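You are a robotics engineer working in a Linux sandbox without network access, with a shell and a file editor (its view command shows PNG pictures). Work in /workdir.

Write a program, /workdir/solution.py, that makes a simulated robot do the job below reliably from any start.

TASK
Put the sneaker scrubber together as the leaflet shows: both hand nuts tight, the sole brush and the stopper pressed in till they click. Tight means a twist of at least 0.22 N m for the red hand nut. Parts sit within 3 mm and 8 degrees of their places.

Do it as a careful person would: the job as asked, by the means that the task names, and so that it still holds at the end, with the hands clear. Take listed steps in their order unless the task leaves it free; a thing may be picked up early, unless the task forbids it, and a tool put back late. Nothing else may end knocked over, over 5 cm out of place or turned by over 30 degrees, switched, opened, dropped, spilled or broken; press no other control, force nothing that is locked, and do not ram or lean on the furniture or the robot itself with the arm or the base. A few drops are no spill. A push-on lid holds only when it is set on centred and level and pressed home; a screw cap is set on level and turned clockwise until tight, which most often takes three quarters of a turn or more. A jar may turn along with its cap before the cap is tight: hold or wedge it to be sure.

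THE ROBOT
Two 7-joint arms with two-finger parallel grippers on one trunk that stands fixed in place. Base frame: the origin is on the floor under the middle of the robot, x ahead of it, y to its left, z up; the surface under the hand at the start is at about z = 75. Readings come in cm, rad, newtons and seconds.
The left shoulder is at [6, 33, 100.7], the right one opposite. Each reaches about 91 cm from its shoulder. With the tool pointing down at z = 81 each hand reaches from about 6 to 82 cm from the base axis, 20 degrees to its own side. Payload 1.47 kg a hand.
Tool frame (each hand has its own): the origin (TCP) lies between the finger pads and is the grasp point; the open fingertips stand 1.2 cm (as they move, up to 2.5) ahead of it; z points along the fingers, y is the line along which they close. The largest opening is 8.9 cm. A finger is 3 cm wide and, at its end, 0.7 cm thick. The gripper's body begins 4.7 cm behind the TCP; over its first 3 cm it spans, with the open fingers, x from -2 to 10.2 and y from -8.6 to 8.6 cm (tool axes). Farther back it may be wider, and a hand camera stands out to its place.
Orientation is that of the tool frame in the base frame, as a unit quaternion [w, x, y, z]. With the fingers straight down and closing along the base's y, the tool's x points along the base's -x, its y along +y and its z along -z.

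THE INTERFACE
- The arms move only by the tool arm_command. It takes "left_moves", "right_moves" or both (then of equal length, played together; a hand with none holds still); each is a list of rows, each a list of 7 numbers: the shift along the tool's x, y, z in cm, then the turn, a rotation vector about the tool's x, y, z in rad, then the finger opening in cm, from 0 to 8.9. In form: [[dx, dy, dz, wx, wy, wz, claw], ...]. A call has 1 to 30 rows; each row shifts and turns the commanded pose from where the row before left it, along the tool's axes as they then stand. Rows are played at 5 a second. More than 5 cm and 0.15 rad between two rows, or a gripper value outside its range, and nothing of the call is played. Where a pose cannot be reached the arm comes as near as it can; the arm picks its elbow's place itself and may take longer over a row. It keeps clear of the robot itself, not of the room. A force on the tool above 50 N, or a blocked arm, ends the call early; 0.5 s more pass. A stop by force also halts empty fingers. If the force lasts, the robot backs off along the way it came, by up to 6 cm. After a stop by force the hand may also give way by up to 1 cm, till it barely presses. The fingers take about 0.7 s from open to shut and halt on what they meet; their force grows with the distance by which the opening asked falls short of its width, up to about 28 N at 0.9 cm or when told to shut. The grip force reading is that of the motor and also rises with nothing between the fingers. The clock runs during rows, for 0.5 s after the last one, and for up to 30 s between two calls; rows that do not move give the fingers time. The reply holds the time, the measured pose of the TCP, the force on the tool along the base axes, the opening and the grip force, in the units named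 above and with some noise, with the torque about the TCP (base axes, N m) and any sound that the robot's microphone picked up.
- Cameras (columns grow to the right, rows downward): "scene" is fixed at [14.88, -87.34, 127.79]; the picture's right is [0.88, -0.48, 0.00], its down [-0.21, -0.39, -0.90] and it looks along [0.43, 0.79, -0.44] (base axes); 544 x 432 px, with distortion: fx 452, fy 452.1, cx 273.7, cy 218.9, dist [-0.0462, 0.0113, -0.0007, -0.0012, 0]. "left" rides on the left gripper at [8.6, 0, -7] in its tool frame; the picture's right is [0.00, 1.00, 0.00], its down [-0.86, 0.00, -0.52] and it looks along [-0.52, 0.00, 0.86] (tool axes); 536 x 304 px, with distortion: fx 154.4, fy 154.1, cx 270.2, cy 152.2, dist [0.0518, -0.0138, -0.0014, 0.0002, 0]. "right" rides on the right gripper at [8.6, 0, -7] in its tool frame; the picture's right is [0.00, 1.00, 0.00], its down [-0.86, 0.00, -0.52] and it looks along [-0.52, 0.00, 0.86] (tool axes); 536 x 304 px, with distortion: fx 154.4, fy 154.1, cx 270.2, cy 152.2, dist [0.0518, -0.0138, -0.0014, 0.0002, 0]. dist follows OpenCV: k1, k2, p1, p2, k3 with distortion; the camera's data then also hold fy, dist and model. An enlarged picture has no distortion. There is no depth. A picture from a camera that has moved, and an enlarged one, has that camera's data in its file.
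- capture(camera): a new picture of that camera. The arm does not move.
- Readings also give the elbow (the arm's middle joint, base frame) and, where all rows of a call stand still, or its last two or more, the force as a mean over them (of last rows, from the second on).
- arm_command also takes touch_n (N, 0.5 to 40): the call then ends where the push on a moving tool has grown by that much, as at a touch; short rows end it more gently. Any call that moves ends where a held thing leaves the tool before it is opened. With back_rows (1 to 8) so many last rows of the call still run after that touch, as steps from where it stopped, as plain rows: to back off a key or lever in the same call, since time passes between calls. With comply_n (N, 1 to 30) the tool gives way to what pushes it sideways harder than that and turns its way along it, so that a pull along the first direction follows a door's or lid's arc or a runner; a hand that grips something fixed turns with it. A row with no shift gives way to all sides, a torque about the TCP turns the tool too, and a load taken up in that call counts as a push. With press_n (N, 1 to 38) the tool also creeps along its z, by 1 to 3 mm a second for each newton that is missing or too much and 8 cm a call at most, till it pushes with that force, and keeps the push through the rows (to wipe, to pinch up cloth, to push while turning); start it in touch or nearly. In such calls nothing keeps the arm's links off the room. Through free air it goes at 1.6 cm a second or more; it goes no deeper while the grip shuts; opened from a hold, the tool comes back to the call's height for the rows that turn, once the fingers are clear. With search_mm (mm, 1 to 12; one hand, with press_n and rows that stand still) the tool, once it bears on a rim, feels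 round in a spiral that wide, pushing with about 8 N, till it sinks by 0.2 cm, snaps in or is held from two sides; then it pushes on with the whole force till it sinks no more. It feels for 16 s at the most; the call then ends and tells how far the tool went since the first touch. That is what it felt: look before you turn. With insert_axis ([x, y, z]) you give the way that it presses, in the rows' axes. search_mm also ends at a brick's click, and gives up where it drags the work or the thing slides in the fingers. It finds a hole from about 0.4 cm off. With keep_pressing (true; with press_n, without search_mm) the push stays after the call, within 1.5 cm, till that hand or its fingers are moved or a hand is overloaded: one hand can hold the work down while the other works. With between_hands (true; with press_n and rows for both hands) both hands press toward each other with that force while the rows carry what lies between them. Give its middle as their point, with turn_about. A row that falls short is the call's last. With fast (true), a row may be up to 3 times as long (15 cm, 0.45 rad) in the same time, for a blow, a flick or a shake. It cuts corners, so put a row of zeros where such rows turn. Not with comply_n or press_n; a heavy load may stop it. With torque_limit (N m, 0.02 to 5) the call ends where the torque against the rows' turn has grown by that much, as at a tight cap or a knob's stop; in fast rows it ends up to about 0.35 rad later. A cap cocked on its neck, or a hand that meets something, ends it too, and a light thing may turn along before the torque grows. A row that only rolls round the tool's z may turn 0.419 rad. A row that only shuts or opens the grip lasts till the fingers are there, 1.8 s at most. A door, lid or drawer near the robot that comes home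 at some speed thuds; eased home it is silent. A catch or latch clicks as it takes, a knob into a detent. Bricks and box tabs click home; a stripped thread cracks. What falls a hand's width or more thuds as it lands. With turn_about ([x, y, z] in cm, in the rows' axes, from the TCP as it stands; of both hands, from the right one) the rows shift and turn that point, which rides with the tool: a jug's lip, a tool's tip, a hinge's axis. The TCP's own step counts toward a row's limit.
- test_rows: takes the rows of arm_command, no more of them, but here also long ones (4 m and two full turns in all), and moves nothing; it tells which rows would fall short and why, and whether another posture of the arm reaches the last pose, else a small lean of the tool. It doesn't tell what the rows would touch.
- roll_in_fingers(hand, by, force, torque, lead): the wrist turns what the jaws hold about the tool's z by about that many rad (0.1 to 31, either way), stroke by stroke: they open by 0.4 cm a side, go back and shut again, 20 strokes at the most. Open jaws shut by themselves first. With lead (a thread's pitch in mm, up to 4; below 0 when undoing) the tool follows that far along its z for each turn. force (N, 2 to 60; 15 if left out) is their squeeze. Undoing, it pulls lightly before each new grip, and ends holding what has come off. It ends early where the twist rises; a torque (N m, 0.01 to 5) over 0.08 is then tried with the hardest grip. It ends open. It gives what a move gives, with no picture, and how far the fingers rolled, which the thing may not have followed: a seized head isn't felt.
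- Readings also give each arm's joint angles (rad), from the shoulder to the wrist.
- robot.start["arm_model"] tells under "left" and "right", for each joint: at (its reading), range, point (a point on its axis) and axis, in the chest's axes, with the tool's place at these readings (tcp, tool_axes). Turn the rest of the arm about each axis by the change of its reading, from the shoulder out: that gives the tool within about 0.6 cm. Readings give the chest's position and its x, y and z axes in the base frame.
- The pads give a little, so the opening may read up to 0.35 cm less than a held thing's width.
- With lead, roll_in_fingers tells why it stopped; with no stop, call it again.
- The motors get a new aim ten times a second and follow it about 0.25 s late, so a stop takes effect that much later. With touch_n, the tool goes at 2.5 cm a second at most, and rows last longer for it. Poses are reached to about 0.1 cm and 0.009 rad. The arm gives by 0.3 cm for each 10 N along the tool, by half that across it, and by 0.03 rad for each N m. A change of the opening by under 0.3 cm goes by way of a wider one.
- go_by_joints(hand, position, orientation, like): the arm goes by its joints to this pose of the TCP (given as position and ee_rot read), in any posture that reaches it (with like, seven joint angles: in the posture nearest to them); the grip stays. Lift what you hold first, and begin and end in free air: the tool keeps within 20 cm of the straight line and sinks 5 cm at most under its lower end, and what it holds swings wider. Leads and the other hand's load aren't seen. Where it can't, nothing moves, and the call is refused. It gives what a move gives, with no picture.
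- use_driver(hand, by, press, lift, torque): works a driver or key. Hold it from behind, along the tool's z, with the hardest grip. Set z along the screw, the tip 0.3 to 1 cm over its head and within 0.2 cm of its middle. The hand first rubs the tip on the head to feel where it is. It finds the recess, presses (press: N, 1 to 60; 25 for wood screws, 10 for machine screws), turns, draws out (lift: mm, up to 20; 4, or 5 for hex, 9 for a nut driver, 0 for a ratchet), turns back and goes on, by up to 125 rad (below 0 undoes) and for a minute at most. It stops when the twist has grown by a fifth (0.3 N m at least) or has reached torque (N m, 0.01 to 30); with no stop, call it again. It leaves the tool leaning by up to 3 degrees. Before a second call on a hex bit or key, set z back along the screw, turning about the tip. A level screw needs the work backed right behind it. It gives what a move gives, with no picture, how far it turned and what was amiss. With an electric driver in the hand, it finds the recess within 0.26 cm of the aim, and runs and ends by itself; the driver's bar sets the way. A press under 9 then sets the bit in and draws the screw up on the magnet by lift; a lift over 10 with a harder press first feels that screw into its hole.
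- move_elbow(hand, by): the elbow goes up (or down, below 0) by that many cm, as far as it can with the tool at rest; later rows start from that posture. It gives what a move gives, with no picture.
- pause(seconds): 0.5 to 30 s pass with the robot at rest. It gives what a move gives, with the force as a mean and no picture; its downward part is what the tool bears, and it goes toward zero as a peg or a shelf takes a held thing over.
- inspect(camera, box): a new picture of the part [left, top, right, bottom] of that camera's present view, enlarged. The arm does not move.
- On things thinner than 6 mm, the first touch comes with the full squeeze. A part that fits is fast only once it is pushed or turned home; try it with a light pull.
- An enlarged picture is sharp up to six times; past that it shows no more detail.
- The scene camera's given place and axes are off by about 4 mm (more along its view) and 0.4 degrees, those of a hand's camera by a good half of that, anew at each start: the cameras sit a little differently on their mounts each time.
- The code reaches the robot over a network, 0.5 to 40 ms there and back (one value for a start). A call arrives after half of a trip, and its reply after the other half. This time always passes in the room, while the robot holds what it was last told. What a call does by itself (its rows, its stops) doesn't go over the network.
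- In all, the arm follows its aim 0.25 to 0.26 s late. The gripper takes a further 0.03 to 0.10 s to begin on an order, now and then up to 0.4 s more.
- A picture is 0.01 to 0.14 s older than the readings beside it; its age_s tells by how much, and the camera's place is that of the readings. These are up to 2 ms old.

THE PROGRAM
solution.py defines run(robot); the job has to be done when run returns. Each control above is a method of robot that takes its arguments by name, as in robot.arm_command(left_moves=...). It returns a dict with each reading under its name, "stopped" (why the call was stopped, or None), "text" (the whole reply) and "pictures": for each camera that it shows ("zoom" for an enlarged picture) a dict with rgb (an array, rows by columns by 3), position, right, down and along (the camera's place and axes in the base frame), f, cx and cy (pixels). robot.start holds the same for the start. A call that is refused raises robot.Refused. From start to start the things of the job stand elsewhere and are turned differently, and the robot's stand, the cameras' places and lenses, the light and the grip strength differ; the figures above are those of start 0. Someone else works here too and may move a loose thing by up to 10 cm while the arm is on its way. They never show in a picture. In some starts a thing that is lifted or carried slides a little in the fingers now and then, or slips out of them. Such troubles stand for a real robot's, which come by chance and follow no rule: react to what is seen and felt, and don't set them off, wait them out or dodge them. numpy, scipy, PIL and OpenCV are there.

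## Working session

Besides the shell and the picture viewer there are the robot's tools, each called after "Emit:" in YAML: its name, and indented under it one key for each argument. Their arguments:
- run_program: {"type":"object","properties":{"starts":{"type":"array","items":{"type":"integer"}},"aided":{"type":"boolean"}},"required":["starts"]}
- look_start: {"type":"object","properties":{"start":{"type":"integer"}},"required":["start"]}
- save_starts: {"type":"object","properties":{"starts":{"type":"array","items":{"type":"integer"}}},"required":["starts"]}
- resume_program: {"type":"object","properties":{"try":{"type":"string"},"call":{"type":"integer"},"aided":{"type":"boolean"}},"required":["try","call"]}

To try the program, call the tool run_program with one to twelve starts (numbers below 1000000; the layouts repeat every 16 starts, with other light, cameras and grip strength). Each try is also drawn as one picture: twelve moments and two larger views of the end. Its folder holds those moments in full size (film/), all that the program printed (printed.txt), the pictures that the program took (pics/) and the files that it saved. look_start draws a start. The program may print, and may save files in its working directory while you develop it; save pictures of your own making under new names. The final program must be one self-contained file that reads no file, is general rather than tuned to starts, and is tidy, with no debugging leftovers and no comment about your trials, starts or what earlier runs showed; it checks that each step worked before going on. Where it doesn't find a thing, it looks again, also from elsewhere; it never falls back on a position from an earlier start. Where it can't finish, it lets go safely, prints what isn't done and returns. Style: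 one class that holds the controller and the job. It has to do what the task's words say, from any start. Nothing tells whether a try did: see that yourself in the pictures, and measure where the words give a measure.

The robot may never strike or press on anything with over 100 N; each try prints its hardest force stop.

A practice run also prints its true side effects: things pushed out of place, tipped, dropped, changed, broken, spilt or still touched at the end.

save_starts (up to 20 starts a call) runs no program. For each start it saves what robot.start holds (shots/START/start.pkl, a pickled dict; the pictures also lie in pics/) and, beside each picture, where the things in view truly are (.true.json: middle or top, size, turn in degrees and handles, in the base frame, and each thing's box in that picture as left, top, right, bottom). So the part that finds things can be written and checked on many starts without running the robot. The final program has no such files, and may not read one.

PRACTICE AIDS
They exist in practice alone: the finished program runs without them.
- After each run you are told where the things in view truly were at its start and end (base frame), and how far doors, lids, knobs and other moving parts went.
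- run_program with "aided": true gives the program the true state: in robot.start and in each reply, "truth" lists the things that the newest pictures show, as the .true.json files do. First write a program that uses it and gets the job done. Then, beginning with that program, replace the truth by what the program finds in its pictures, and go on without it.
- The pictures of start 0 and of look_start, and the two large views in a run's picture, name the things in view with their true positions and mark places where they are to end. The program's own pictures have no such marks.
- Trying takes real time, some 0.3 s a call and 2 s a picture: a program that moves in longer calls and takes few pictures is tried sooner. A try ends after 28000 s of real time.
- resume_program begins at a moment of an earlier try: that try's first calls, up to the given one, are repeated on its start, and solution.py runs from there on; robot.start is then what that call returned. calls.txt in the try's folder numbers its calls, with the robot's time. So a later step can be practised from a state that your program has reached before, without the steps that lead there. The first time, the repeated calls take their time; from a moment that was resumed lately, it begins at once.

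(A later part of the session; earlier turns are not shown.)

View /workdir/m1.png

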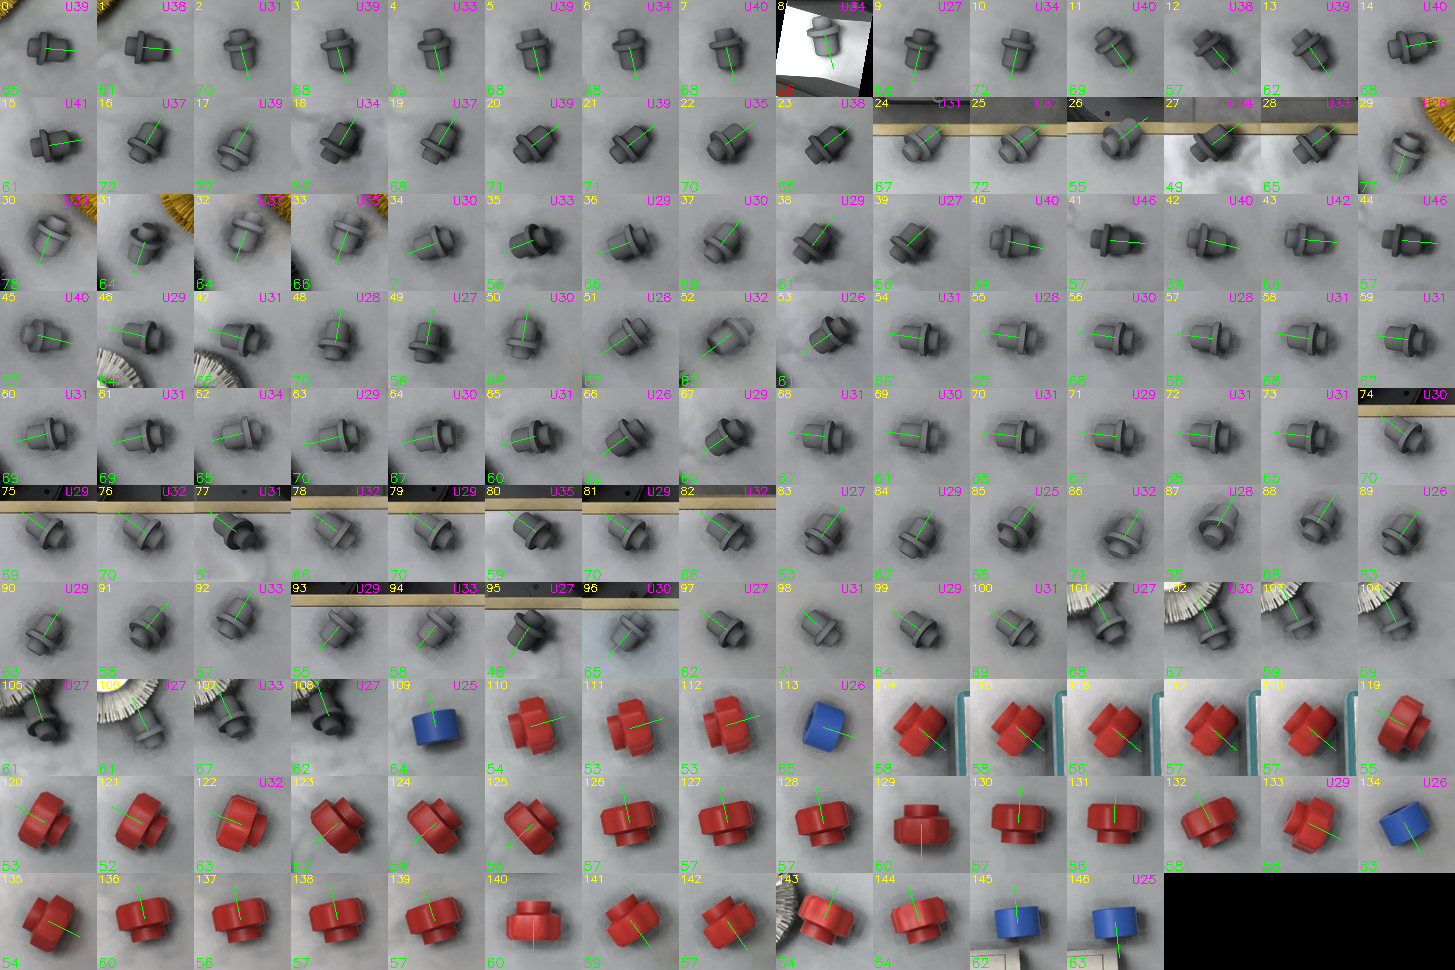

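```bash
cd /workdir && ls && wc -l src/*.py && cat build.sh && diff -rq src src_030
```

```text
__pycache__
build.sh
dev
lay.py
lst.py
m1.png
m2.png
mont.py
moved.txt
pics
runs
shots
solution.py
solution_025.py
solution_030.py
src
src_014
src_018
src_025
src_030
start0
t.py
  141 src/a_head.py
  350 src/b_vision.py
  116 src/c_arm.py
  714 src/d_job.py
 1321 total
#!/bin/sh
# build.sh [final]
cd /workdir; cat src/a_head.py src/b_vision.py src/c_arm.py src/d_job.py > dev/main.py
if [ "$1" = final ]; then cp dev/main.py solution.py; else cat dev/main.py dev/hook.py $1 > solution.py; fi
python3 -m py_compile solution.py
Files src/a_head.py and src_030/a_head.py differ
Files src/b_vision.py and src_030/b_vision.py differ
```

```bash
cd /workdir && cat src/a_head.py src/c_arm.py
```

```text
"""Put the sneaker scrubber together in the leaflet's order.

Lengths are in cm, angles in rad, and places in the robot's base frame. A hand's
stance is (x, y, z, heading, tilt) of its TCP: the fingers lean out of the vertical
by the tilt, towards the heading, and always close along a level line. At a tilt of
45 degrees a part is pinched with the pads' lower corners, so that the hand's camera
looks straight down its bore and a spindle can pass in front of the gripper's body.
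"""
from collections import namedtuple
from itertools import product
from types import SimpleNamespace

import cv2
import numpy as np
from scipy.ndimage import gaussian_filter1d, map_coordinates
from scipy.optimize import least_squares
from scipy.spatial.transform import Rotation

HANDS = {"left": 1, "right": -1}
UP = np.array([0.0, 0.0, 1.0])
TURN = 2 * np.pi
WIDEST = 8.9
BARRED = 1e3  # the cost of a way that cannot be taken

# The scrubber's base in its own frame: x runs through both spindles.
TABLE, PLATE, HEX_TOP, SPINDLE_TOP = 75.0, 80.0, 92.5, 95.0
BODY_HALF, PLATE_HALF = (14.5, 6.5), (14.1, 6.1)
FRAME_Y, FRAME_HALF, FRAME_WALL, FRAME_TOP = 1.4, (2.05, 4.05), 0.3, 80.6
SOCKET_Y, SPINDLE_X, BORE = -4.7, 9.2, 0.67
SOLE_LENGTH, PITCH, TIGHT = 8.0, 0.125, 0.22
LEAFLET_HALF, LEAFLET_TOP, LEAFLET_LEAN = 21.0, 104.0, 0.3
CLUTTER_TOP = TABLE + 12
TILE_HALF = (15, 27)  # what a picture from high above shows of the table

# width: across the grip; floor: lowest height of the pads on the part; seat: height of
# its underside when home; fold: how often it fits in one turn (0: at any angle);
# tilts: those of the hand, in degrees, that leave room for the spindle, best first.
Kind = namedtuple("Kind", "name paint radius height width floor seat fold tilts")
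STOPPER = Kind("stopper", "grey", 1.05, 2.3, 1.5, 1.2, 80.2, 0, (45, 30, 15, 0))
SOLE = Kind("sole brush", "green", 4.3, 3.0, 4.0, 0.8, 80.0, 2, (15, 0, 30))
ORANGE = Kind("orange ring", "orange", 2.4, 1.0, 4.8, 0.12, 80.4, 6, (45,))
BLACK = Kind("black brush", "grey", 4.2, 3.2, 3.4, 2.15, 81.4, 6, (45,))
YELLOW = Kind("yellow brush", "yellow", 3.9, 3.2, 3.4, 2.15, 84.6, 6, (45,))
BLUE = Kind("blue spacer", "blue", 1.4, 1.8, 2.8, 0.25, 87.8, 6, (45, 35, 28, 22, 18, 15))
WHITE = Kind("white brush", "grey", 3.6, 3.2, 3.4, 2.15, 89.6, 6, (45, 30, 22, 15))
STEEL = Kind("steel ring", "grey", 2.0, 0.8, 4.0, 0.12, 92.8, 6, (45, 30, 22, 15, 8))
NUT = Kind("hand nut", "red", 1.7, 2.4, 3.4, 0.5, 94.4, 0, (45, 30, 22, 18, 15, 12, 6, 0))
STACK = (ORANGE, BLACK, YELLOW, BLUE, WHITE, STEEL, NUT)
WHEELS = (BLACK, YELLOW, WHITE)
KINDS = (STOPPER, SOLE) + STACK
STEPS = [(STOPPER, (0, SOCKET_Y, 0)), (SOLE, (0, FRAME_Y, 0))]
STEPS += [(kind, (x, 0, 0)) for kind in STACK for x in (SPINDLE_X, -SPINDLE_X)]

# A part as seen: at is the middle of its footprint, and rest is how it lies.
Part = namedtuple("Part", "kind at yaw rest score")
UPRIGHT, LYING, INVERTED = range(3)

# Painted cross-sections: the heights between which they hold, their sides, and how strictly.
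SECTIONS = {(NUT, UPRIGHT): ((0.9, 2.2), (3.15, 3.35), 4),
            (SOLE, UPRIGHT): ((0.1, 2.4), (SOLE.width, SOLE_LENGTH), 2),
            (SOLE, LYING): ((0.1, 3.9), (SOLE.height, SOLE_LENGTH), 2)}

# Round parts that can come to lie on their sides: the cylinders (radius, from, to) that they are made of.
PROFILES = {STOPPER: ((0.53, 0.08, 0.75), (1.03, 0.75, 1.07), (0.72, 1.07, 2.32)), BLUE: ((1.4, 0, 1.8),),
            ORANGE: ((2.4, 0, 1.0),), NUT: ((1.1, 0, 0.8), (1.6, 0.8, 2.25))}

# Round parts that fit only one way up: the radii of the circles on their undersides.
UNDERSIDES = {STOPPER: (0.54,), NUT: (0.42, 1.1)}

# The stances that a hand goes through with one part.
Way = namedtuple("Way", "over low grasp lifted above home")

# Hue, its spread, and the least saturation.
PAINTS = {"red": (-2, 10, 0.35), "orange": (19, 10, 0.3), "yellow": (45, 13, 0.3),
          "green": (132, 25, 0.2), "teal": (186, 20, 0.2), "blue": (224, 16, 0.25)}

# The hand's camera in the tool frame; the columns are its right, down and along.
CAMERA_AT = np.array([8.55, 0.0, -7.0])
CAMERA_AXES = np.array([[0, 1, 0], [-0.8562, 0, -0.5166], [-0.5166, 0, 0.8562]]).T


# ---------------------------------------------------------------- geometry

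def wrap(angle, period=TURN):
    return (angle + period / 2) % period - period / 2


def spin(angle):
    """Rotation matrix about the vertical."""
    return Rotation.from_rotvec(angle * UP).as_matrix()


def to_world(frame, points):
    """Points given in a frame (x, y, yaw) that stands on the floor."""
    return np.asarray(points, float) @ spin(frame[2]).T + [frame[0], frame[1], 0]


def to_frame(frame, points):
    return (np.asarray(points, float) - [frame[0], frame[1], 0]) @ spin(frame[2])


def attitude(heading, tilt):
    """The tool's axes, as columns, for one heading and tilt or arrays of them."""
    heading, tilt = np.broadcast_arrays(heading, tilt)
    ch, sh, ct, st = np.cos(heading), np.sin(heading), np.cos(tilt), np.sin(tilt)
    x, z = np.stack([ct * ch, ct * sh, st], -1), np.stack([st * ch, st * sh, -ct], -1)
    return np.stack([x, np.cross(z, x), z], -1)


def lean(kind):
    """How far the axis of a part on its side is out of the upright."""
    return np.radians(100 if kind.name == STOPPER.name else 90)


def best_first(parts):
    return sorted(parts, key=lambda part: -part.score)


def overlaps(part, others):
    return any(np.linalg.norm(part.at - other.at) < 0.7 * (part.kind.radius + other.kind.radius) for other in others)


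def rectangle(half, centre_y, count):
    """Points on a level rectangle's sides, and their outward normals."""
    normals = np.repeat([[1.0, 0, 0], [-1, 0, 0], [0, -1, 0], [0, 1, 0]], count, 0)
    along = np.tile(np.linspace(-0.85, 0.85, count), 4)[:, None]
    return (normals + along * np.cross(UP, normals)) * [*half, 0] + [0, centre_y, 0], normals


def base_edges(eye):
    """Edge points of the base as seen from eye, with normals from dark to bright."""
    plate, plate_out = rectangle(PLATE_HALF, 0, 24)
    outer, outer_out = rectangle(np.add(FRAME_HALF, FRAME_WALL), FRAME_Y, 10)
    inner, inner_out = rectangle(FRAME_HALF, FRAME_Y, 10)
    frame, normals = np.vstack([outer[:30], inner]), np.vstack([outer_out[:30], -inner_out])
    frame[:, 2] = np.where(((eye - frame) * normals).sum(1) > 0, PLATE, FRAME_TOP)
    rim = np.array([spin(a)[:, 0] for a in np.arange(16) * np.pi / 8])
    socket = BORE * rim + [0, SOCKET_Y, FRAME_TOP]
    return np.vstack([plate + PLATE * UP, frame, socket]), np.vstack([-plate_out, normals, rim])


# ---------------------------------------------------------------- arms and hands

def fingertip(opening):
    """How far the fingertips stand ahead of the TCP."""
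    return np.sqrt(5.5 ** 2 - (opening / 2 - 0.9) ** 2) - 3.004


def grip_offset(kind, tilt):
    """The middle of a held part's underside, in the tool frame."""
    inset = 1.5 * (1 - tilt / (np.pi / 4)) ** 1.5
    level = np.stack([inset, 0 * inset, 0 * inset - kind.floor], -1)
    return np.einsum("...i,...ij->...j", level, attitude(0, tilt)) + [-1.5, 0, fingertip(kind.width)]


def rolling_offsets(part, tilts):
    """The same before and after a quarter roll, with the pads just clear of the table both times."""
    kind, downs = part.kind, -attitude(0, tilts)[:, 2]
    middles = np.roll([kind.radius, kind.height / 2], part.rest == INVERTED)
    depths = abs(downs) @ [1.5, 0, fingertip(kind.width)] + kind.floor - middles
    return np.linalg.pinv(downs) @ depths + middles[:, None] * downs


def grips(part):
    """The ways to hold a part, as four arrays.

    They are the hand's heading, its tilts and the part's offsets at picking up and at
    putting down, and where the part's top points if it is put down at heading 0.
    """
    kind, headings = part.kind, np.radians(np.arange(-170, 171, 5))
    crosswise = kind.fold == 2 and kind.width < SOLE_LENGTH
    if kind.fold == 2:
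        headings = wrap(part.yaw + np.radians([-90, 90] if crosswise else [0, 180]))
    holds = [([tilt] * 2, [grip_offset(kind, tilt)] * 2) for tilt in np.radians(kind.tilts)]
    if kind.fold == 6 and part.rest == INVERTED:
        # A wheel is held by its rim and let go just past standing on it, so that it tips over.
        tilts = np.radians([65, -53])
        holds.append((tilts, np.einsum("ni,nij->nj", [[0, 0, -2.6], [3.6, 0, -5.2]], attitude(0, tilts))))
    elif part.rest != UPRIGHT and not crosswise:
        rolls = np.radians([[-35], [65]]) + lean(kind) * np.array([[0, 1], [0, -1]])
        holds += [(tilts, rolling_offsets(part, tilts)) for tilts in np.vstack([rolls, rolls[:, ::-1]])]
    pick, tilts, offsets = map(np.array, zip(*[(heading, *hold) for heading, hold in product(headings, holds)]))
    top = Rotation.from_euler("yz", [(0, lean(kind), np.pi)[part.rest], part.yaw]).apply(UP)
    tops = np.einsum("nij,nj->ni", attitude(0, tilts[:, 1]), top @ attitude(pick, tilts[:, 0]))
    if kind.fold == 6 and part.rest == LYING:  # either end will do as the top
        tops *= np.sign(tops @ [-1, 0, 3])[:, None]
    return pick, tilts, offsets, tops


def loose_grip(kind):
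    """The opening at which the fingers pass a part freely."""
    return min(kind.width + 1.3, WIDEST)


def lowest_hold(kind):
    """How low a part's underside can be held before a spindle's tip nears the camera."""
    return max(kind.seat, SPINDLE_TOP - 12.2 - kind.floor) if kind in STACK else kind.seat


def stance(point, heading, tilt, offset):
    """The stance(s) that bring a point of the tool frame, offset, to a point of the room."""
    heading, tilt = np.broadcast_arrays(heading, tilt)
    tcp = point - np.einsum("...ij,...j->...i", attitude(heading, tilt), offset)
    return np.concatenate([tcp, heading[..., None], tilt[..., None]], -1)


def at_height(point, z):
    return np.multiply(point, [1, 1, 0]) + np.multiply.outer(z, UP)


def hand_shape(opening):
    """Balls (x, y, z, radius) in the tool frame that cover the gripper and its camera."""
    tip, pad = fingertip(opening), opening / 2
    finger = [[x, pad + 0.55, tip - back, 0.75] for x in (-0.9, 0.9) for back in (0.6, 2.0, 3.4)]
    finger += [[0, pad + 1.6, tip - 5.2, 1.7], [0, 3.6 + 0.82 * pad, tip - 7.3, 1.7], [0, 4, -7, 2]]
    body = [[0.4, 0, -7, 2.8], [0, 0, -10, 4], [0, 0, -14, 4.3], [0, 0, -19, 4.7], [0, 0, -24, 5.2],
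            [-4.3, 0, -10, 2.2], [9, 0, -8.3, 2.2], [6.2, 0, -10.5, 1.3]]
    return np.vstack([finger, np.multiply(finger, [1, -1, 1, 1]), body])


def chain(arm, joints):
    """TCP, tool axes, joint axes and joint points for rows of joint angles."""
    turn, shift, axes, points = np.tile(arm["chest_axes"], (len(joints), 1, 1)), arm["chest"], [], []
    for axis, point, angle in zip(arm["axis"], arm["point"], (joints - arm["at"]).T):
        axes.append(turn @ axis)
        points.append(turn @ point + shift)
        turn = turn @ Rotation.from_rotvec(np.outer(angle, axis)).as_matrix()
        shift = points[-1] - turn @ point
    return turn @ arm["tcp"] + shift, turn @ arm["tool_axes"].T, np.stack(axes, 1), np.stack(points, 1)


def follow(arm, joints, stances):
    """The least change of the joints towards nearby stances, as the arm itself makes it."""
    wanted = attitude(stances[:, 3], stances[:, 4])
    for _ in range(3):
        tcp, tool, axes, points = chain(arm, joints)
        effect = np.concatenate([np.cross(axes, tcp[:, None] - points) / 100, axes], 2)
        error = np.hstack([(stances[:, :3] - tcp) / 100, np.cross(tool, wanted, axis=1).sum(2) / 2])
        step = effect @ np.linalg.solve(effect.transpose(0, 2, 1) @ effect + 1e-5 * np.eye(6), error[..., None])
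        joints = joints + np.clip(step[..., 0], -0.4, 0.4)
    return joints


def balls(tcp, tool, axes, points, shape):
    """Centres and radii of the balls that cover a hand, its wrist, its forearm and its elbow."""
    wrist = np.array([[0, 2, 4.6], [0, -2, 4.6], [0, -6, 4.6], [-6, -5, 4.8], [-12, -2.5, 5.2], [-18, 0, 5.8]])
    links = np.array([[0, 0.45, 0.55, 3.8], [0.72, 0.28, 0, 8.5], [1, 0, 0, 10.5]])
    centres = [tcp[:, None] + shape[:, :3] @ tool.transpose(0, 2, 1),
               points[:, [4]] + wrist[:, :2] @ axes[:, 4:6], links[:, :3] @ points[:, [3, 4, 6]]]
    return np.concatenate(centres, 1), np.concatenate([shape[:, 3], wrist[:, 2], links[:, 3]])


def outside(*lengths):
    """Distance from a block, given the signed distances from its faces."""
    return np.sqrt(sum(np.maximum(length, 0) ** 2 for length in lengths))
```

```bash
cd /workdir && cat src/b_vision.py
```

```text
# ---------------------------------------------------------------- pictures

def mounted(view, mount):
    """The view with its camera placed by the tool's pose and the mount's small error."""
    turn = Rotation.from_rotvec(mount[3:]).as_matrix()
    return dict(view, eye=view["tcp"] + view["tool"] @ (CAMERA_AT + mount[:3]),
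                axes=view["tool"] @ turn @ CAMERA_AXES)


def project(view, points):
    rays = (points - view["eye"]) @ view["axes"]
    return view["f"] * rays[..., :2] / rays[..., 2:] + [view["cx"], view["cy"]]


def make_grid(centre, half, scale):
    """A level raster with scale cells to the cm; rows run along x, columns along y."""
    cells = np.round(np.multiply(half, [scale, scale])).astype(int)
    return SimpleNamespace(origin=np.asarray(centre[:2]) - cells / scale,
                           shape=tuple(2 * cells + 1), scale=scale)


def grid_lines(grid):
    """The x of a grid's rows and the y of its columns."""
    return [start + np.arange(count) / grid.scale for start, count in zip(grid.origin, grid.shape)]


def flatten(view, image, grid, z):
    """An image of the view's size laid out on the grid at height z; NaN where unseen."""
    lens = np.array([[view["f"], 0, view["cx"]], [0, view["f"], view["cy"]], [0, 0, 1]])
    plane = np.column_stack([[0, 1 / grid.scale, 0], [1 / grid.scale, 0, 0],
                             np.append(grid.origin, z) - view["eye"]])
    return cv2.warpPerspective(np.float32(image), lens @ view["axes"].T @ plane, grid.shape[::-1],
                               flags=cv2.INTER_LINEAR | cv2.WARP_INVERSE_MAP,
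                               borderValue=(np.nan,) * 3)


def painted(rgb, paint):
    """Mask of one paint in an image whose colours are relative to the table's."""
    hue, saturation, value = cv2.split(cv2.cvtColor(np.nan_to_num(rgb), cv2.COLOR_RGB2HSV))
    if paint == "grey":
        return np.float32((saturation < 0.25) & (value > 0))
    middle, spread, least = PAINTS[paint]
    return np.float32((abs(wrap(hue - middle, 360)) < spread) & (saturation > least))


def blur(image, sigma):
    return cv2.GaussianBlur(image, (0, 0), sigma)


def slope(image):
    """The gradient of a flattened image, as complex numbers."""
    along_x, along_y = np.gradient(image, axis=(0, 1))
    return np.nan_to_num(along_x + 1j * along_y)


def edges(rgb):
    """Edge strength from 0 to about 1, as complex numbers of twice the normal's angle."""
    field = (slope(blur(np.log(rgb + 0.1), 0.8)) ** 2).mean(2)
    return field / (cv2.dilate(abs(field), np.ones((3, 3))) + 0.025 ** 2)


def correlate(field, kernel):
    """The field's mean under a kernel, at every cell; both may be complex."""
    kernel = kernel / abs(kernel).sum()
    total = cv2.filter2D(np.float32(field.real), -1, np.float32(kernel.real), borderType=cv2.BORDER_CONSTANT)
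    if np.iscomplexobj(kernel):
        total += cv2.filter2D(np.float32(field.imag), -1, np.float32(kernel.imag), borderType=cv2.BORDER_CONSTANT)
    return total


def offsets(reach, scale):
    """The cells of a kernel as complex numbers x + iy."""
    steps = np.arange(-int(reach * scale + 3), int(reach * scale + 3) + 1) / scale
    return steps[:, None] + 1j * steps


def annulus(inner, outer, scale):
    """Kernel for the edges that run round the centre between two radii."""
    cells = offsets(outer, scale)
    outside = (abs(cells) - np.clip(abs(cells), inner, outer)) * scale
    return np.exp(-2 * outside ** 2 + 2j * np.angle(cells))


def peaks(score, least, scale):
    """The cells at which a map is highest within 1.5 cm."""
    crests = (score > least) & (score == cv2.dilate(score, np.ones((int(3 * scale) | 1,) * 2)))
    return np.int32(cv2.connectedComponentsWithStats(np.uint8(crests))[3][1:, ::-1])


def relief(image, scale):
    """The ways in which an image's finer shading rises, as complex numbers up to 1 in size."""
    rise = slope(blur(image, 0.3 + 0.035 * scale) - blur(image, 0.33 * scale))
    return rise / (abs(rise) + 0.01)


def portrait(kind, yaw, sight, scale):
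    """A part fallen towards yaw, as seen along sight: the cells that it covers, and its light and shadow."""
    axes = Rotation.from_euler("yz", [lean(kind), yaw]).as_matrix()
    axis, angles = axes[:, 2], np.linspace(0, TURN, 25)
    normals = np.column_stack([np.cos(angles), np.sin(angles)]) @ axes.T[:2]
    size, near = len(offsets(1.5 * kind.radius + 0.4, scale)), 1 if axis @ sight < 0 else -1
    canvas = np.zeros((3 * size, 3 * size, 2), np.float32)
    for radius, *ends in PROFILES[kind][::near]:
        rims = np.array([radius * normals + (end - kind.height / 2) * axis for end in ends])
        cells = np.int32(16 * ((rims - rims[..., 2:] * sight / sight[2])[..., 1::-1] * 3 * scale + len(canvas) // 2))
        strips = [(cells[:, i:i + 2], normals[i:i + 2].mean(0)) for i in np.flatnonzero(normals[:-1] @ sight < 0)]
        for corners, normal in [(cells, near * axis)] + strips:
            cv2.fillConvexPoly(canvas, cv2.convexHull(np.vstack(corners)), (1, 0.57 + 0.3 * normal[2]), shift=4)
    cover, light = cv2.split(cv2.resize(canvas, (size, size), interpolation=cv2.INTER_AREA))
    return cover, light + (1 - cover) * (1 - 0.7 * blur(cover, 0.5 * scale))


def find_round(view, kind, grid, z):
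    """Turned parts standing at height z, told by their paint, circles and smooth top face."""
    scale, face = grid.scale, kind.width / 2
    top = flatten(view, view["rgb"], grid, z + kind.height)
    field = edges(top)
    if kind is STOPPER:
        flange = edges(flatten(view, view["rgb"], grid, z + 0.9))
        second = correlate(flange, annulus(kind.radius, kind.radius, scale))
        plain = abs(annulus(0, 0.4, scale))
    else:
        second = correlate(field, annulus(BORE - 0.03, BORE + 0.03, scale))
        plain = abs(annulus(BORE + 0.35, face - 0.3, scale))
    cues = [correlate(field, annulus(face - 0.03, face, scale)), second, 1 - 2 * correlate(abs(field), plain)]
    cover = correlate(painted(top, kind.paint), plain)
    score = np.cbrt(np.prod(np.clip(cues, 0, 1), 0)) * np.clip(2 * cover - 0.2, 0, 1)
    cells = np.indices(grid.shape)
    found = []
    for peak in peaks(score, 0.25, scale):
        distance = np.hypot(*(cells - peak[:, None, None])) / scale
        if kind in (BLACK, WHITE) and view["eye"][2] - z > 30:
            bristles, around = (np.nan_to_num(top[abs(distance - r) < 0.4, 1]) for r in (2.7, 5.4))
            if (np.percentile(bristles, 70) < 0.55 * np.percentile(around, 70)) != (kind is BLACK):
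                continue
        weight = np.maximum(score - 0.8 * score[tuple(peak)], 0) * (distance < 3 / scale)
        middle = grid.origin + (cells * weight).sum((1, 2)) / weight.sum() / scale
        flats = (field[abs(distance - BORE) < 0.1] ** 3).sum()
        found.append(Part(kind, np.append(middle, z), np.angle(flats) / 6, UPRIGHT, score[tuple(peak)]))
    return found


def find_solid(view, kind, grid, z, rest):
    """The nut or the sole brush resting at height z, told by its painted cross-section."""
    levels, size, rigour = SECTIONS[kind, rest]
    mask = np.min([painted(flatten(view, view["rgb"], grid, z + h), kind.paint) for h in levels], 0)
    speck = np.ones((int(0.3 * grid.scale) | 1,) * 2)
    mask = cv2.morphologyEx(cv2.morphologyEx(np.uint8(mask), cv2.MORPH_CLOSE, speck), cv2.MORPH_OPEN, speck)
    found = []
    for outline in cv2.findContours(mask, cv2.RETR_EXTERNAL, cv2.CHAIN_APPROX_NONE)[0]:
        hull = np.float32(cv2.convexHull(outline)[:, 0, ::-1] / grid.scale)
        middle, sides, degrees = cv2.minAreaRect(hull)
        score = 1 - rigour * abs((np.sort(sides) + 1 / grid.scale) / size - 1).max()
        if score > 0.25:
            yaw = np.radians(degrees + 90 * (sides[0] > sides[1]))
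            found.append(Part(kind, np.append(grid.origin + middle, z), yaw, rest, score))
    return found


def with_underside(view, part):
    """A standing round part, marked as upside down if a close look shows its underside."""
    kind, scale = part.kind, 26
    field = edges(flatten(view, view["rgb"], make_grid(part.at, kind.radius, scale), part.at[2] + kind.height))
    circles = np.min([correlate(field, annulus(r - 0.02, r + 0.02, scale)) for r in UNDERSIDES[kind]], 0)
    return part._replace(rest=INVERTED) if circles.max() > 0.4 else part


def with_bristles(view, part):
    """The sole brush, the way up that a close look shows: bristles on both halves, on one or on none."""
    grid, turn = make_grid(part.at, SOLE.radius, 14), np.exp(-1j * part.yaw)
    field = edges(flatten(view, view["rgb"], grid, part.at[2] + SOLE.width))
    lengthwise = abs(field) - (field * turn ** 2).real
    x, y = grid_lines(grid)
    local = (x[:, None] + 1j * y - complex(*part.at[:2])) * turn
    front, back = (lengthwise[(abs(local.real - side) < 0.4) & (abs(local.imag) < 3)].mean() > 0.11
                   for side in (0.75, -0.75))
    rest = UPRIGHT if front and back else LYING if front or back else INVERTED
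    return part._replace(rest=rest, yaw=part.yaw + np.pi * (back > front))


def tone(kind, paint, light):
    """What sets a part off from the table: its paint or, if it is grey, its darkness."""
    return -np.log(np.nan_to_num(light, nan=1.0) + 0.1) if kind.paint == "grey" else paint


def find_lying(view, kind, grid, z):
    """Parts on their sides at height z, told by their portraits; the yaw is where the top points."""
    def paint_and_tone(raster):
        rgb = flatten(view, view["rgb"], raster, level)
        paint = painted(rgb, kind.paint)
        return paint, tone(kind, paint, rgb[..., 1])

    scale, level, grey = min(grid.scale, 21 / kind.radius), z + kind.radius, kind.paint == "grey"
    blots = cv2.morphologyEx(blur(paint_and_tone(grid)[1], 0.4 * kind.radius * grid.scale), cv2.MORPH_TOPHAT,
                             np.ones((int(4 * kind.radius * grid.scale) | 1,) * 2))
    found = []
    for peak in peaks(blots, 0.06 if grey else 0.3, grid.scale):
        middle = np.append(grid.origin + peak / grid.scale, level)
        patch = make_grid(middle, 1.5 * kind.radius + 1.4, scale)
        paint, seen = paint_and_tone(patch)
        field = relief(seen, scale) * (1.6 if grey else 1.0)

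        def rate(yaw):
            cover, light = portrait(kind, yaw, middle - view["eye"], scale)
            return correlate(field, relief(tone(kind, cover, light), scale)) * correlate(paint, cover)

        score, frame = best_frame(patch, np.arange(0, TURN, 2.6 / scale / kind.radius), rate)
        found.append(Part(kind, np.append(frame[:2], z), frame[2], LYING, score))
    return [part for part in found if part.score > 0.35]


def find_parts(view, kind, centre, half, rest=UPRIGHT):
    """Parts of a kind within half of centre, their undersides at its height; best first."""
    scale = min(40.0, view["f"] / np.linalg.norm(view["eye"] - centre))
    grid, z = make_grid(centre, np.add(half, kind.radius + 1), scale), centre[2]
    if (kind, rest) in SECTIONS:
        found = find_solid(view, kind, grid, z, rest)
    elif rest == UPRIGHT:
        found = find_round(view, kind, grid, z)
    else:
        found = find_lying(view, kind, grid, z) if kind in PROFILES else []
    return best_first(part for part in found if np.all(abs(part.at - centre)[:2] <= half))


def mosaic(views, z, measure, pool=np.nanmean):
    """A measure of the pictures over the whole table at height z, and its coarse grid."""
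    fine, coarse = (make_grid((60, 0), (42, 66), scale) for scale in (10, 2))
    layers = []
    for view in views:
        rgb = flatten(view, view["rgb"], fine, z)
        layer = np.pad(np.where(np.isnan(rgb[..., 0]), np.nan, measure(rgb)), 2, "edge")
        layers.append(layer.reshape(coarse.shape[0], 5, -1, 5).mean((1, 3)))
    layers = np.array(layers)
    layers[:, np.isnan(layers).all(0)] = 0
    return pool(layers, 0), coarse


def best_frame(grid, yaws, rate):
    """The frame (x, y, yaw) at which the map that rate gives for a yaw is highest."""
    best = (-np.inf, None)
    for yaw in yaws:
        _, score, _, cell = cv2.minMaxLoc(rate(yaw))
        if score > best[0]:
            best = score, np.append(grid.origin + np.divide(cell[::-1], grid.scale), yaw)
    return best


def find_base(views):
    """Score and rough frame of the base, from its edges and its teal rim."""
    field, grid = mosaic(views, PLATE, edges)
    teal, _ = mosaic(views, PLATE, lambda rgb: painted(rgb, "teal"), np.nanmax)
    points, normals = base_edges(1000 * UP)
    cells = offsets(17, grid.scale)

    def rate(yaw):
        outline = np.zeros_like(cells)
        rows, columns, _ = np.round(points @ spin(yaw).T * grid.scale).astype(int).T + len(cells) // 2
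        outline[rows, columns] = ((normals[:, 0] + 1j * normals[:, 1]) * np.exp(1j * yaw)) ** 2
        local = cells * np.exp(-1j * yaw)
        beyond = np.maximum(abs(local.real) - PLATE_HALF[0], abs(local.imag) - PLATE_HALF[1])
        return correlate(field, outline) + 0.2 * correlate(teal, 1.0 * (abs(beyond - 0.2) < 0.3))

    return best_frame(grid, np.radians(np.arange(0, 360, 2)), rate)


def find_leaflet(views, base):
    """Frame of the middle of the leaflet's foot: a straight edge with print behind it."""
    field, grid = mosaic(views, TABLE, edges)
    busy, _ = mosaic(views, TABLE, lambda rgb: abs(edges(rgb)) > 0.6)
    behind = grid_lines(grid)[0][:, None] > base[0] + 10
    cells = offsets(LEAFLET_HALF + 5, grid.scale)

    def rate(yaw):
        local = cells * np.exp(-1j * yaw)
        within = abs(local.imag) < LEAFLET_HALF
        sheet = within & (abs(local.real - 1.5) < 1.5)
        around = ~sheet & (abs(local.imag) < LEAFLET_HALF + 4) & (abs(local.real + 0.5) < 2.5)
        foot = (within & (abs(local.real) < 0.4)) * np.exp(2j * yaw)
        return behind * (correlate(field, foot) + correlate(busy, 1.0 * sheet) - 2 * correlate(busy, 1.0 * around))

    return best_frame(grid, np.radians(np.arange(-30, 31, 1.5)), rate)[1]


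def find_wall(views, berths):
    """The y of the table's left edge, along which a wall may stand."""
    field, grid = mosaic(views, TABLE, edges)
    _, y = grid_lines(grid)
    straight = -field.real.mean(0) * (y > max(berth[1] for berth in berths))
    return y[straight > 0.6 * straight.max()][0] if straight.max() > 0.12 else y[-1]


def find_clutter(views, berths, parts):
    """Level distance to whatever else stands beside the kit, as a map with its grid."""
    def foreign(rgb):
        _, saturation, value = cv2.split(cv2.cvtColor(np.nan_to_num(rgb, nan=1.0), cv2.COLOR_RGB2HSV))
        table = cv2.morphologyEx(value, cv2.MORPH_CLOSE, np.ones((101, 101)))
        return (value < 0.7 * np.minimum(table, 1.1)) | (saturation > 0.3)

    taken = 0
    for z in (TABLE, TABLE + 6):
        share, grid = mosaic(views, z, foreign, np.nanmin)
        taken = taken | np.uint8(share > 0.5)
    x, y = grid_lines(grid)
    sideways = [berth[1] for berth in berths]
    taken[taken.mean(1) > 0.4] = 0  # the floor in front of the table
    taken[:, (taken.mean(0) > 0.4) | ((y > min(sideways)) & (y < max(sideways)))] = 0
    for part in parts:
        taken[np.hypot(x[:, None] - part.at[0], y - part.at[1]) < part.kind.radius + 2.5] = 0
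    taken = cv2.morphologyEx(taken, cv2.MORPH_OPEN, cv2.getStructuringElement(cv2.MORPH_ELLIPSE, (5, 5)))
    return cv2.distanceTransform(1 - taken, cv2.DIST_L2, 5) / grid.scale, grid


def trace_base(view, base, reach):
    """Where the base's edges lie within reach pixels of where they are expected."""
    points, normals = base_edges(to_frame(base, view["eye"]))
    pixels = project(view, to_world(base, points))
    tangents = project(view, to_world(base, points + 0.01 * np.cross(normals, UP))) - pixels
    across = tangents[:, ::-1] * [1, -1] / np.linalg.norm(tangents, axis=1)[:, None]
    steps = np.arange(-reach - 2, reach + 2.01, 0.25)
    lines = np.float32(pixels[:, None] + steps[:, None] * across[:, None])
    red = cv2.remap(blur(view["rgb"][..., 0], 0.7), lines, None, cv2.INTER_LINEAR, borderValue=np.nan)
    rise = np.nan_to_num(4 * gaussian_filter1d(red, 2, axis=1, order=1)[:, 7:-7])
    rows, best = np.arange(len(rise)), rise[:, 1:-1].argmax(1) + 1
    before, peak, after = (rise[rows, best + k] for k in (-1, 0, 1))
    shift = steps[best + 7] + 0.125 * np.clip((before - after) / (before - 2 * peak + after - 1e-9), -2, 2)
    seen = (peak > 0.02) & (peak >= np.maximum(before, after))
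    return points[seen], (pixels + shift[:, None] * across)[seen], across[seen]


def fit_base(views, base, mounts, reaches, free_mounts):
    """Fit the base's frame, and if asked the cameras' mounts, to its edges in the views.

    Also gives the number of edge points per view that agree with the result.
    """
    def unpack(x):
        return dict(zip(HANDS, x[3:].reshape(2, 6))) if free_mounts else mounts

    def misses(x):
        return np.concatenate([
            ((project(mounted(view, unpack(x)[view["hand"]]), to_world(x, points)) - pixels) * across).sum(1)
            for view, (points, pixels, across) in zip(views, traces)])

    x = np.concatenate([base] + [mounts[hand] for hand in HANDS if free_mounts])
    guess, trust = x, np.array(([0.1, 0.1, 1] + 2 * [0.3, 0.3, 0.3, 9, 9, 9])[:len(x)])
    for reach in reaches:
        traces = [trace_base(mounted(view, unpack(x)[view["hand"]]), x, reach) for view in views]
        x = least_squares(lambda x: np.append(misses(x), trust * (x - guess)), x, loss="cauchy", f_scale=reach / 5).x
    return x[:3], unpack(x), (abs(misses(x)) < 0.6).sum() / len(views)
```

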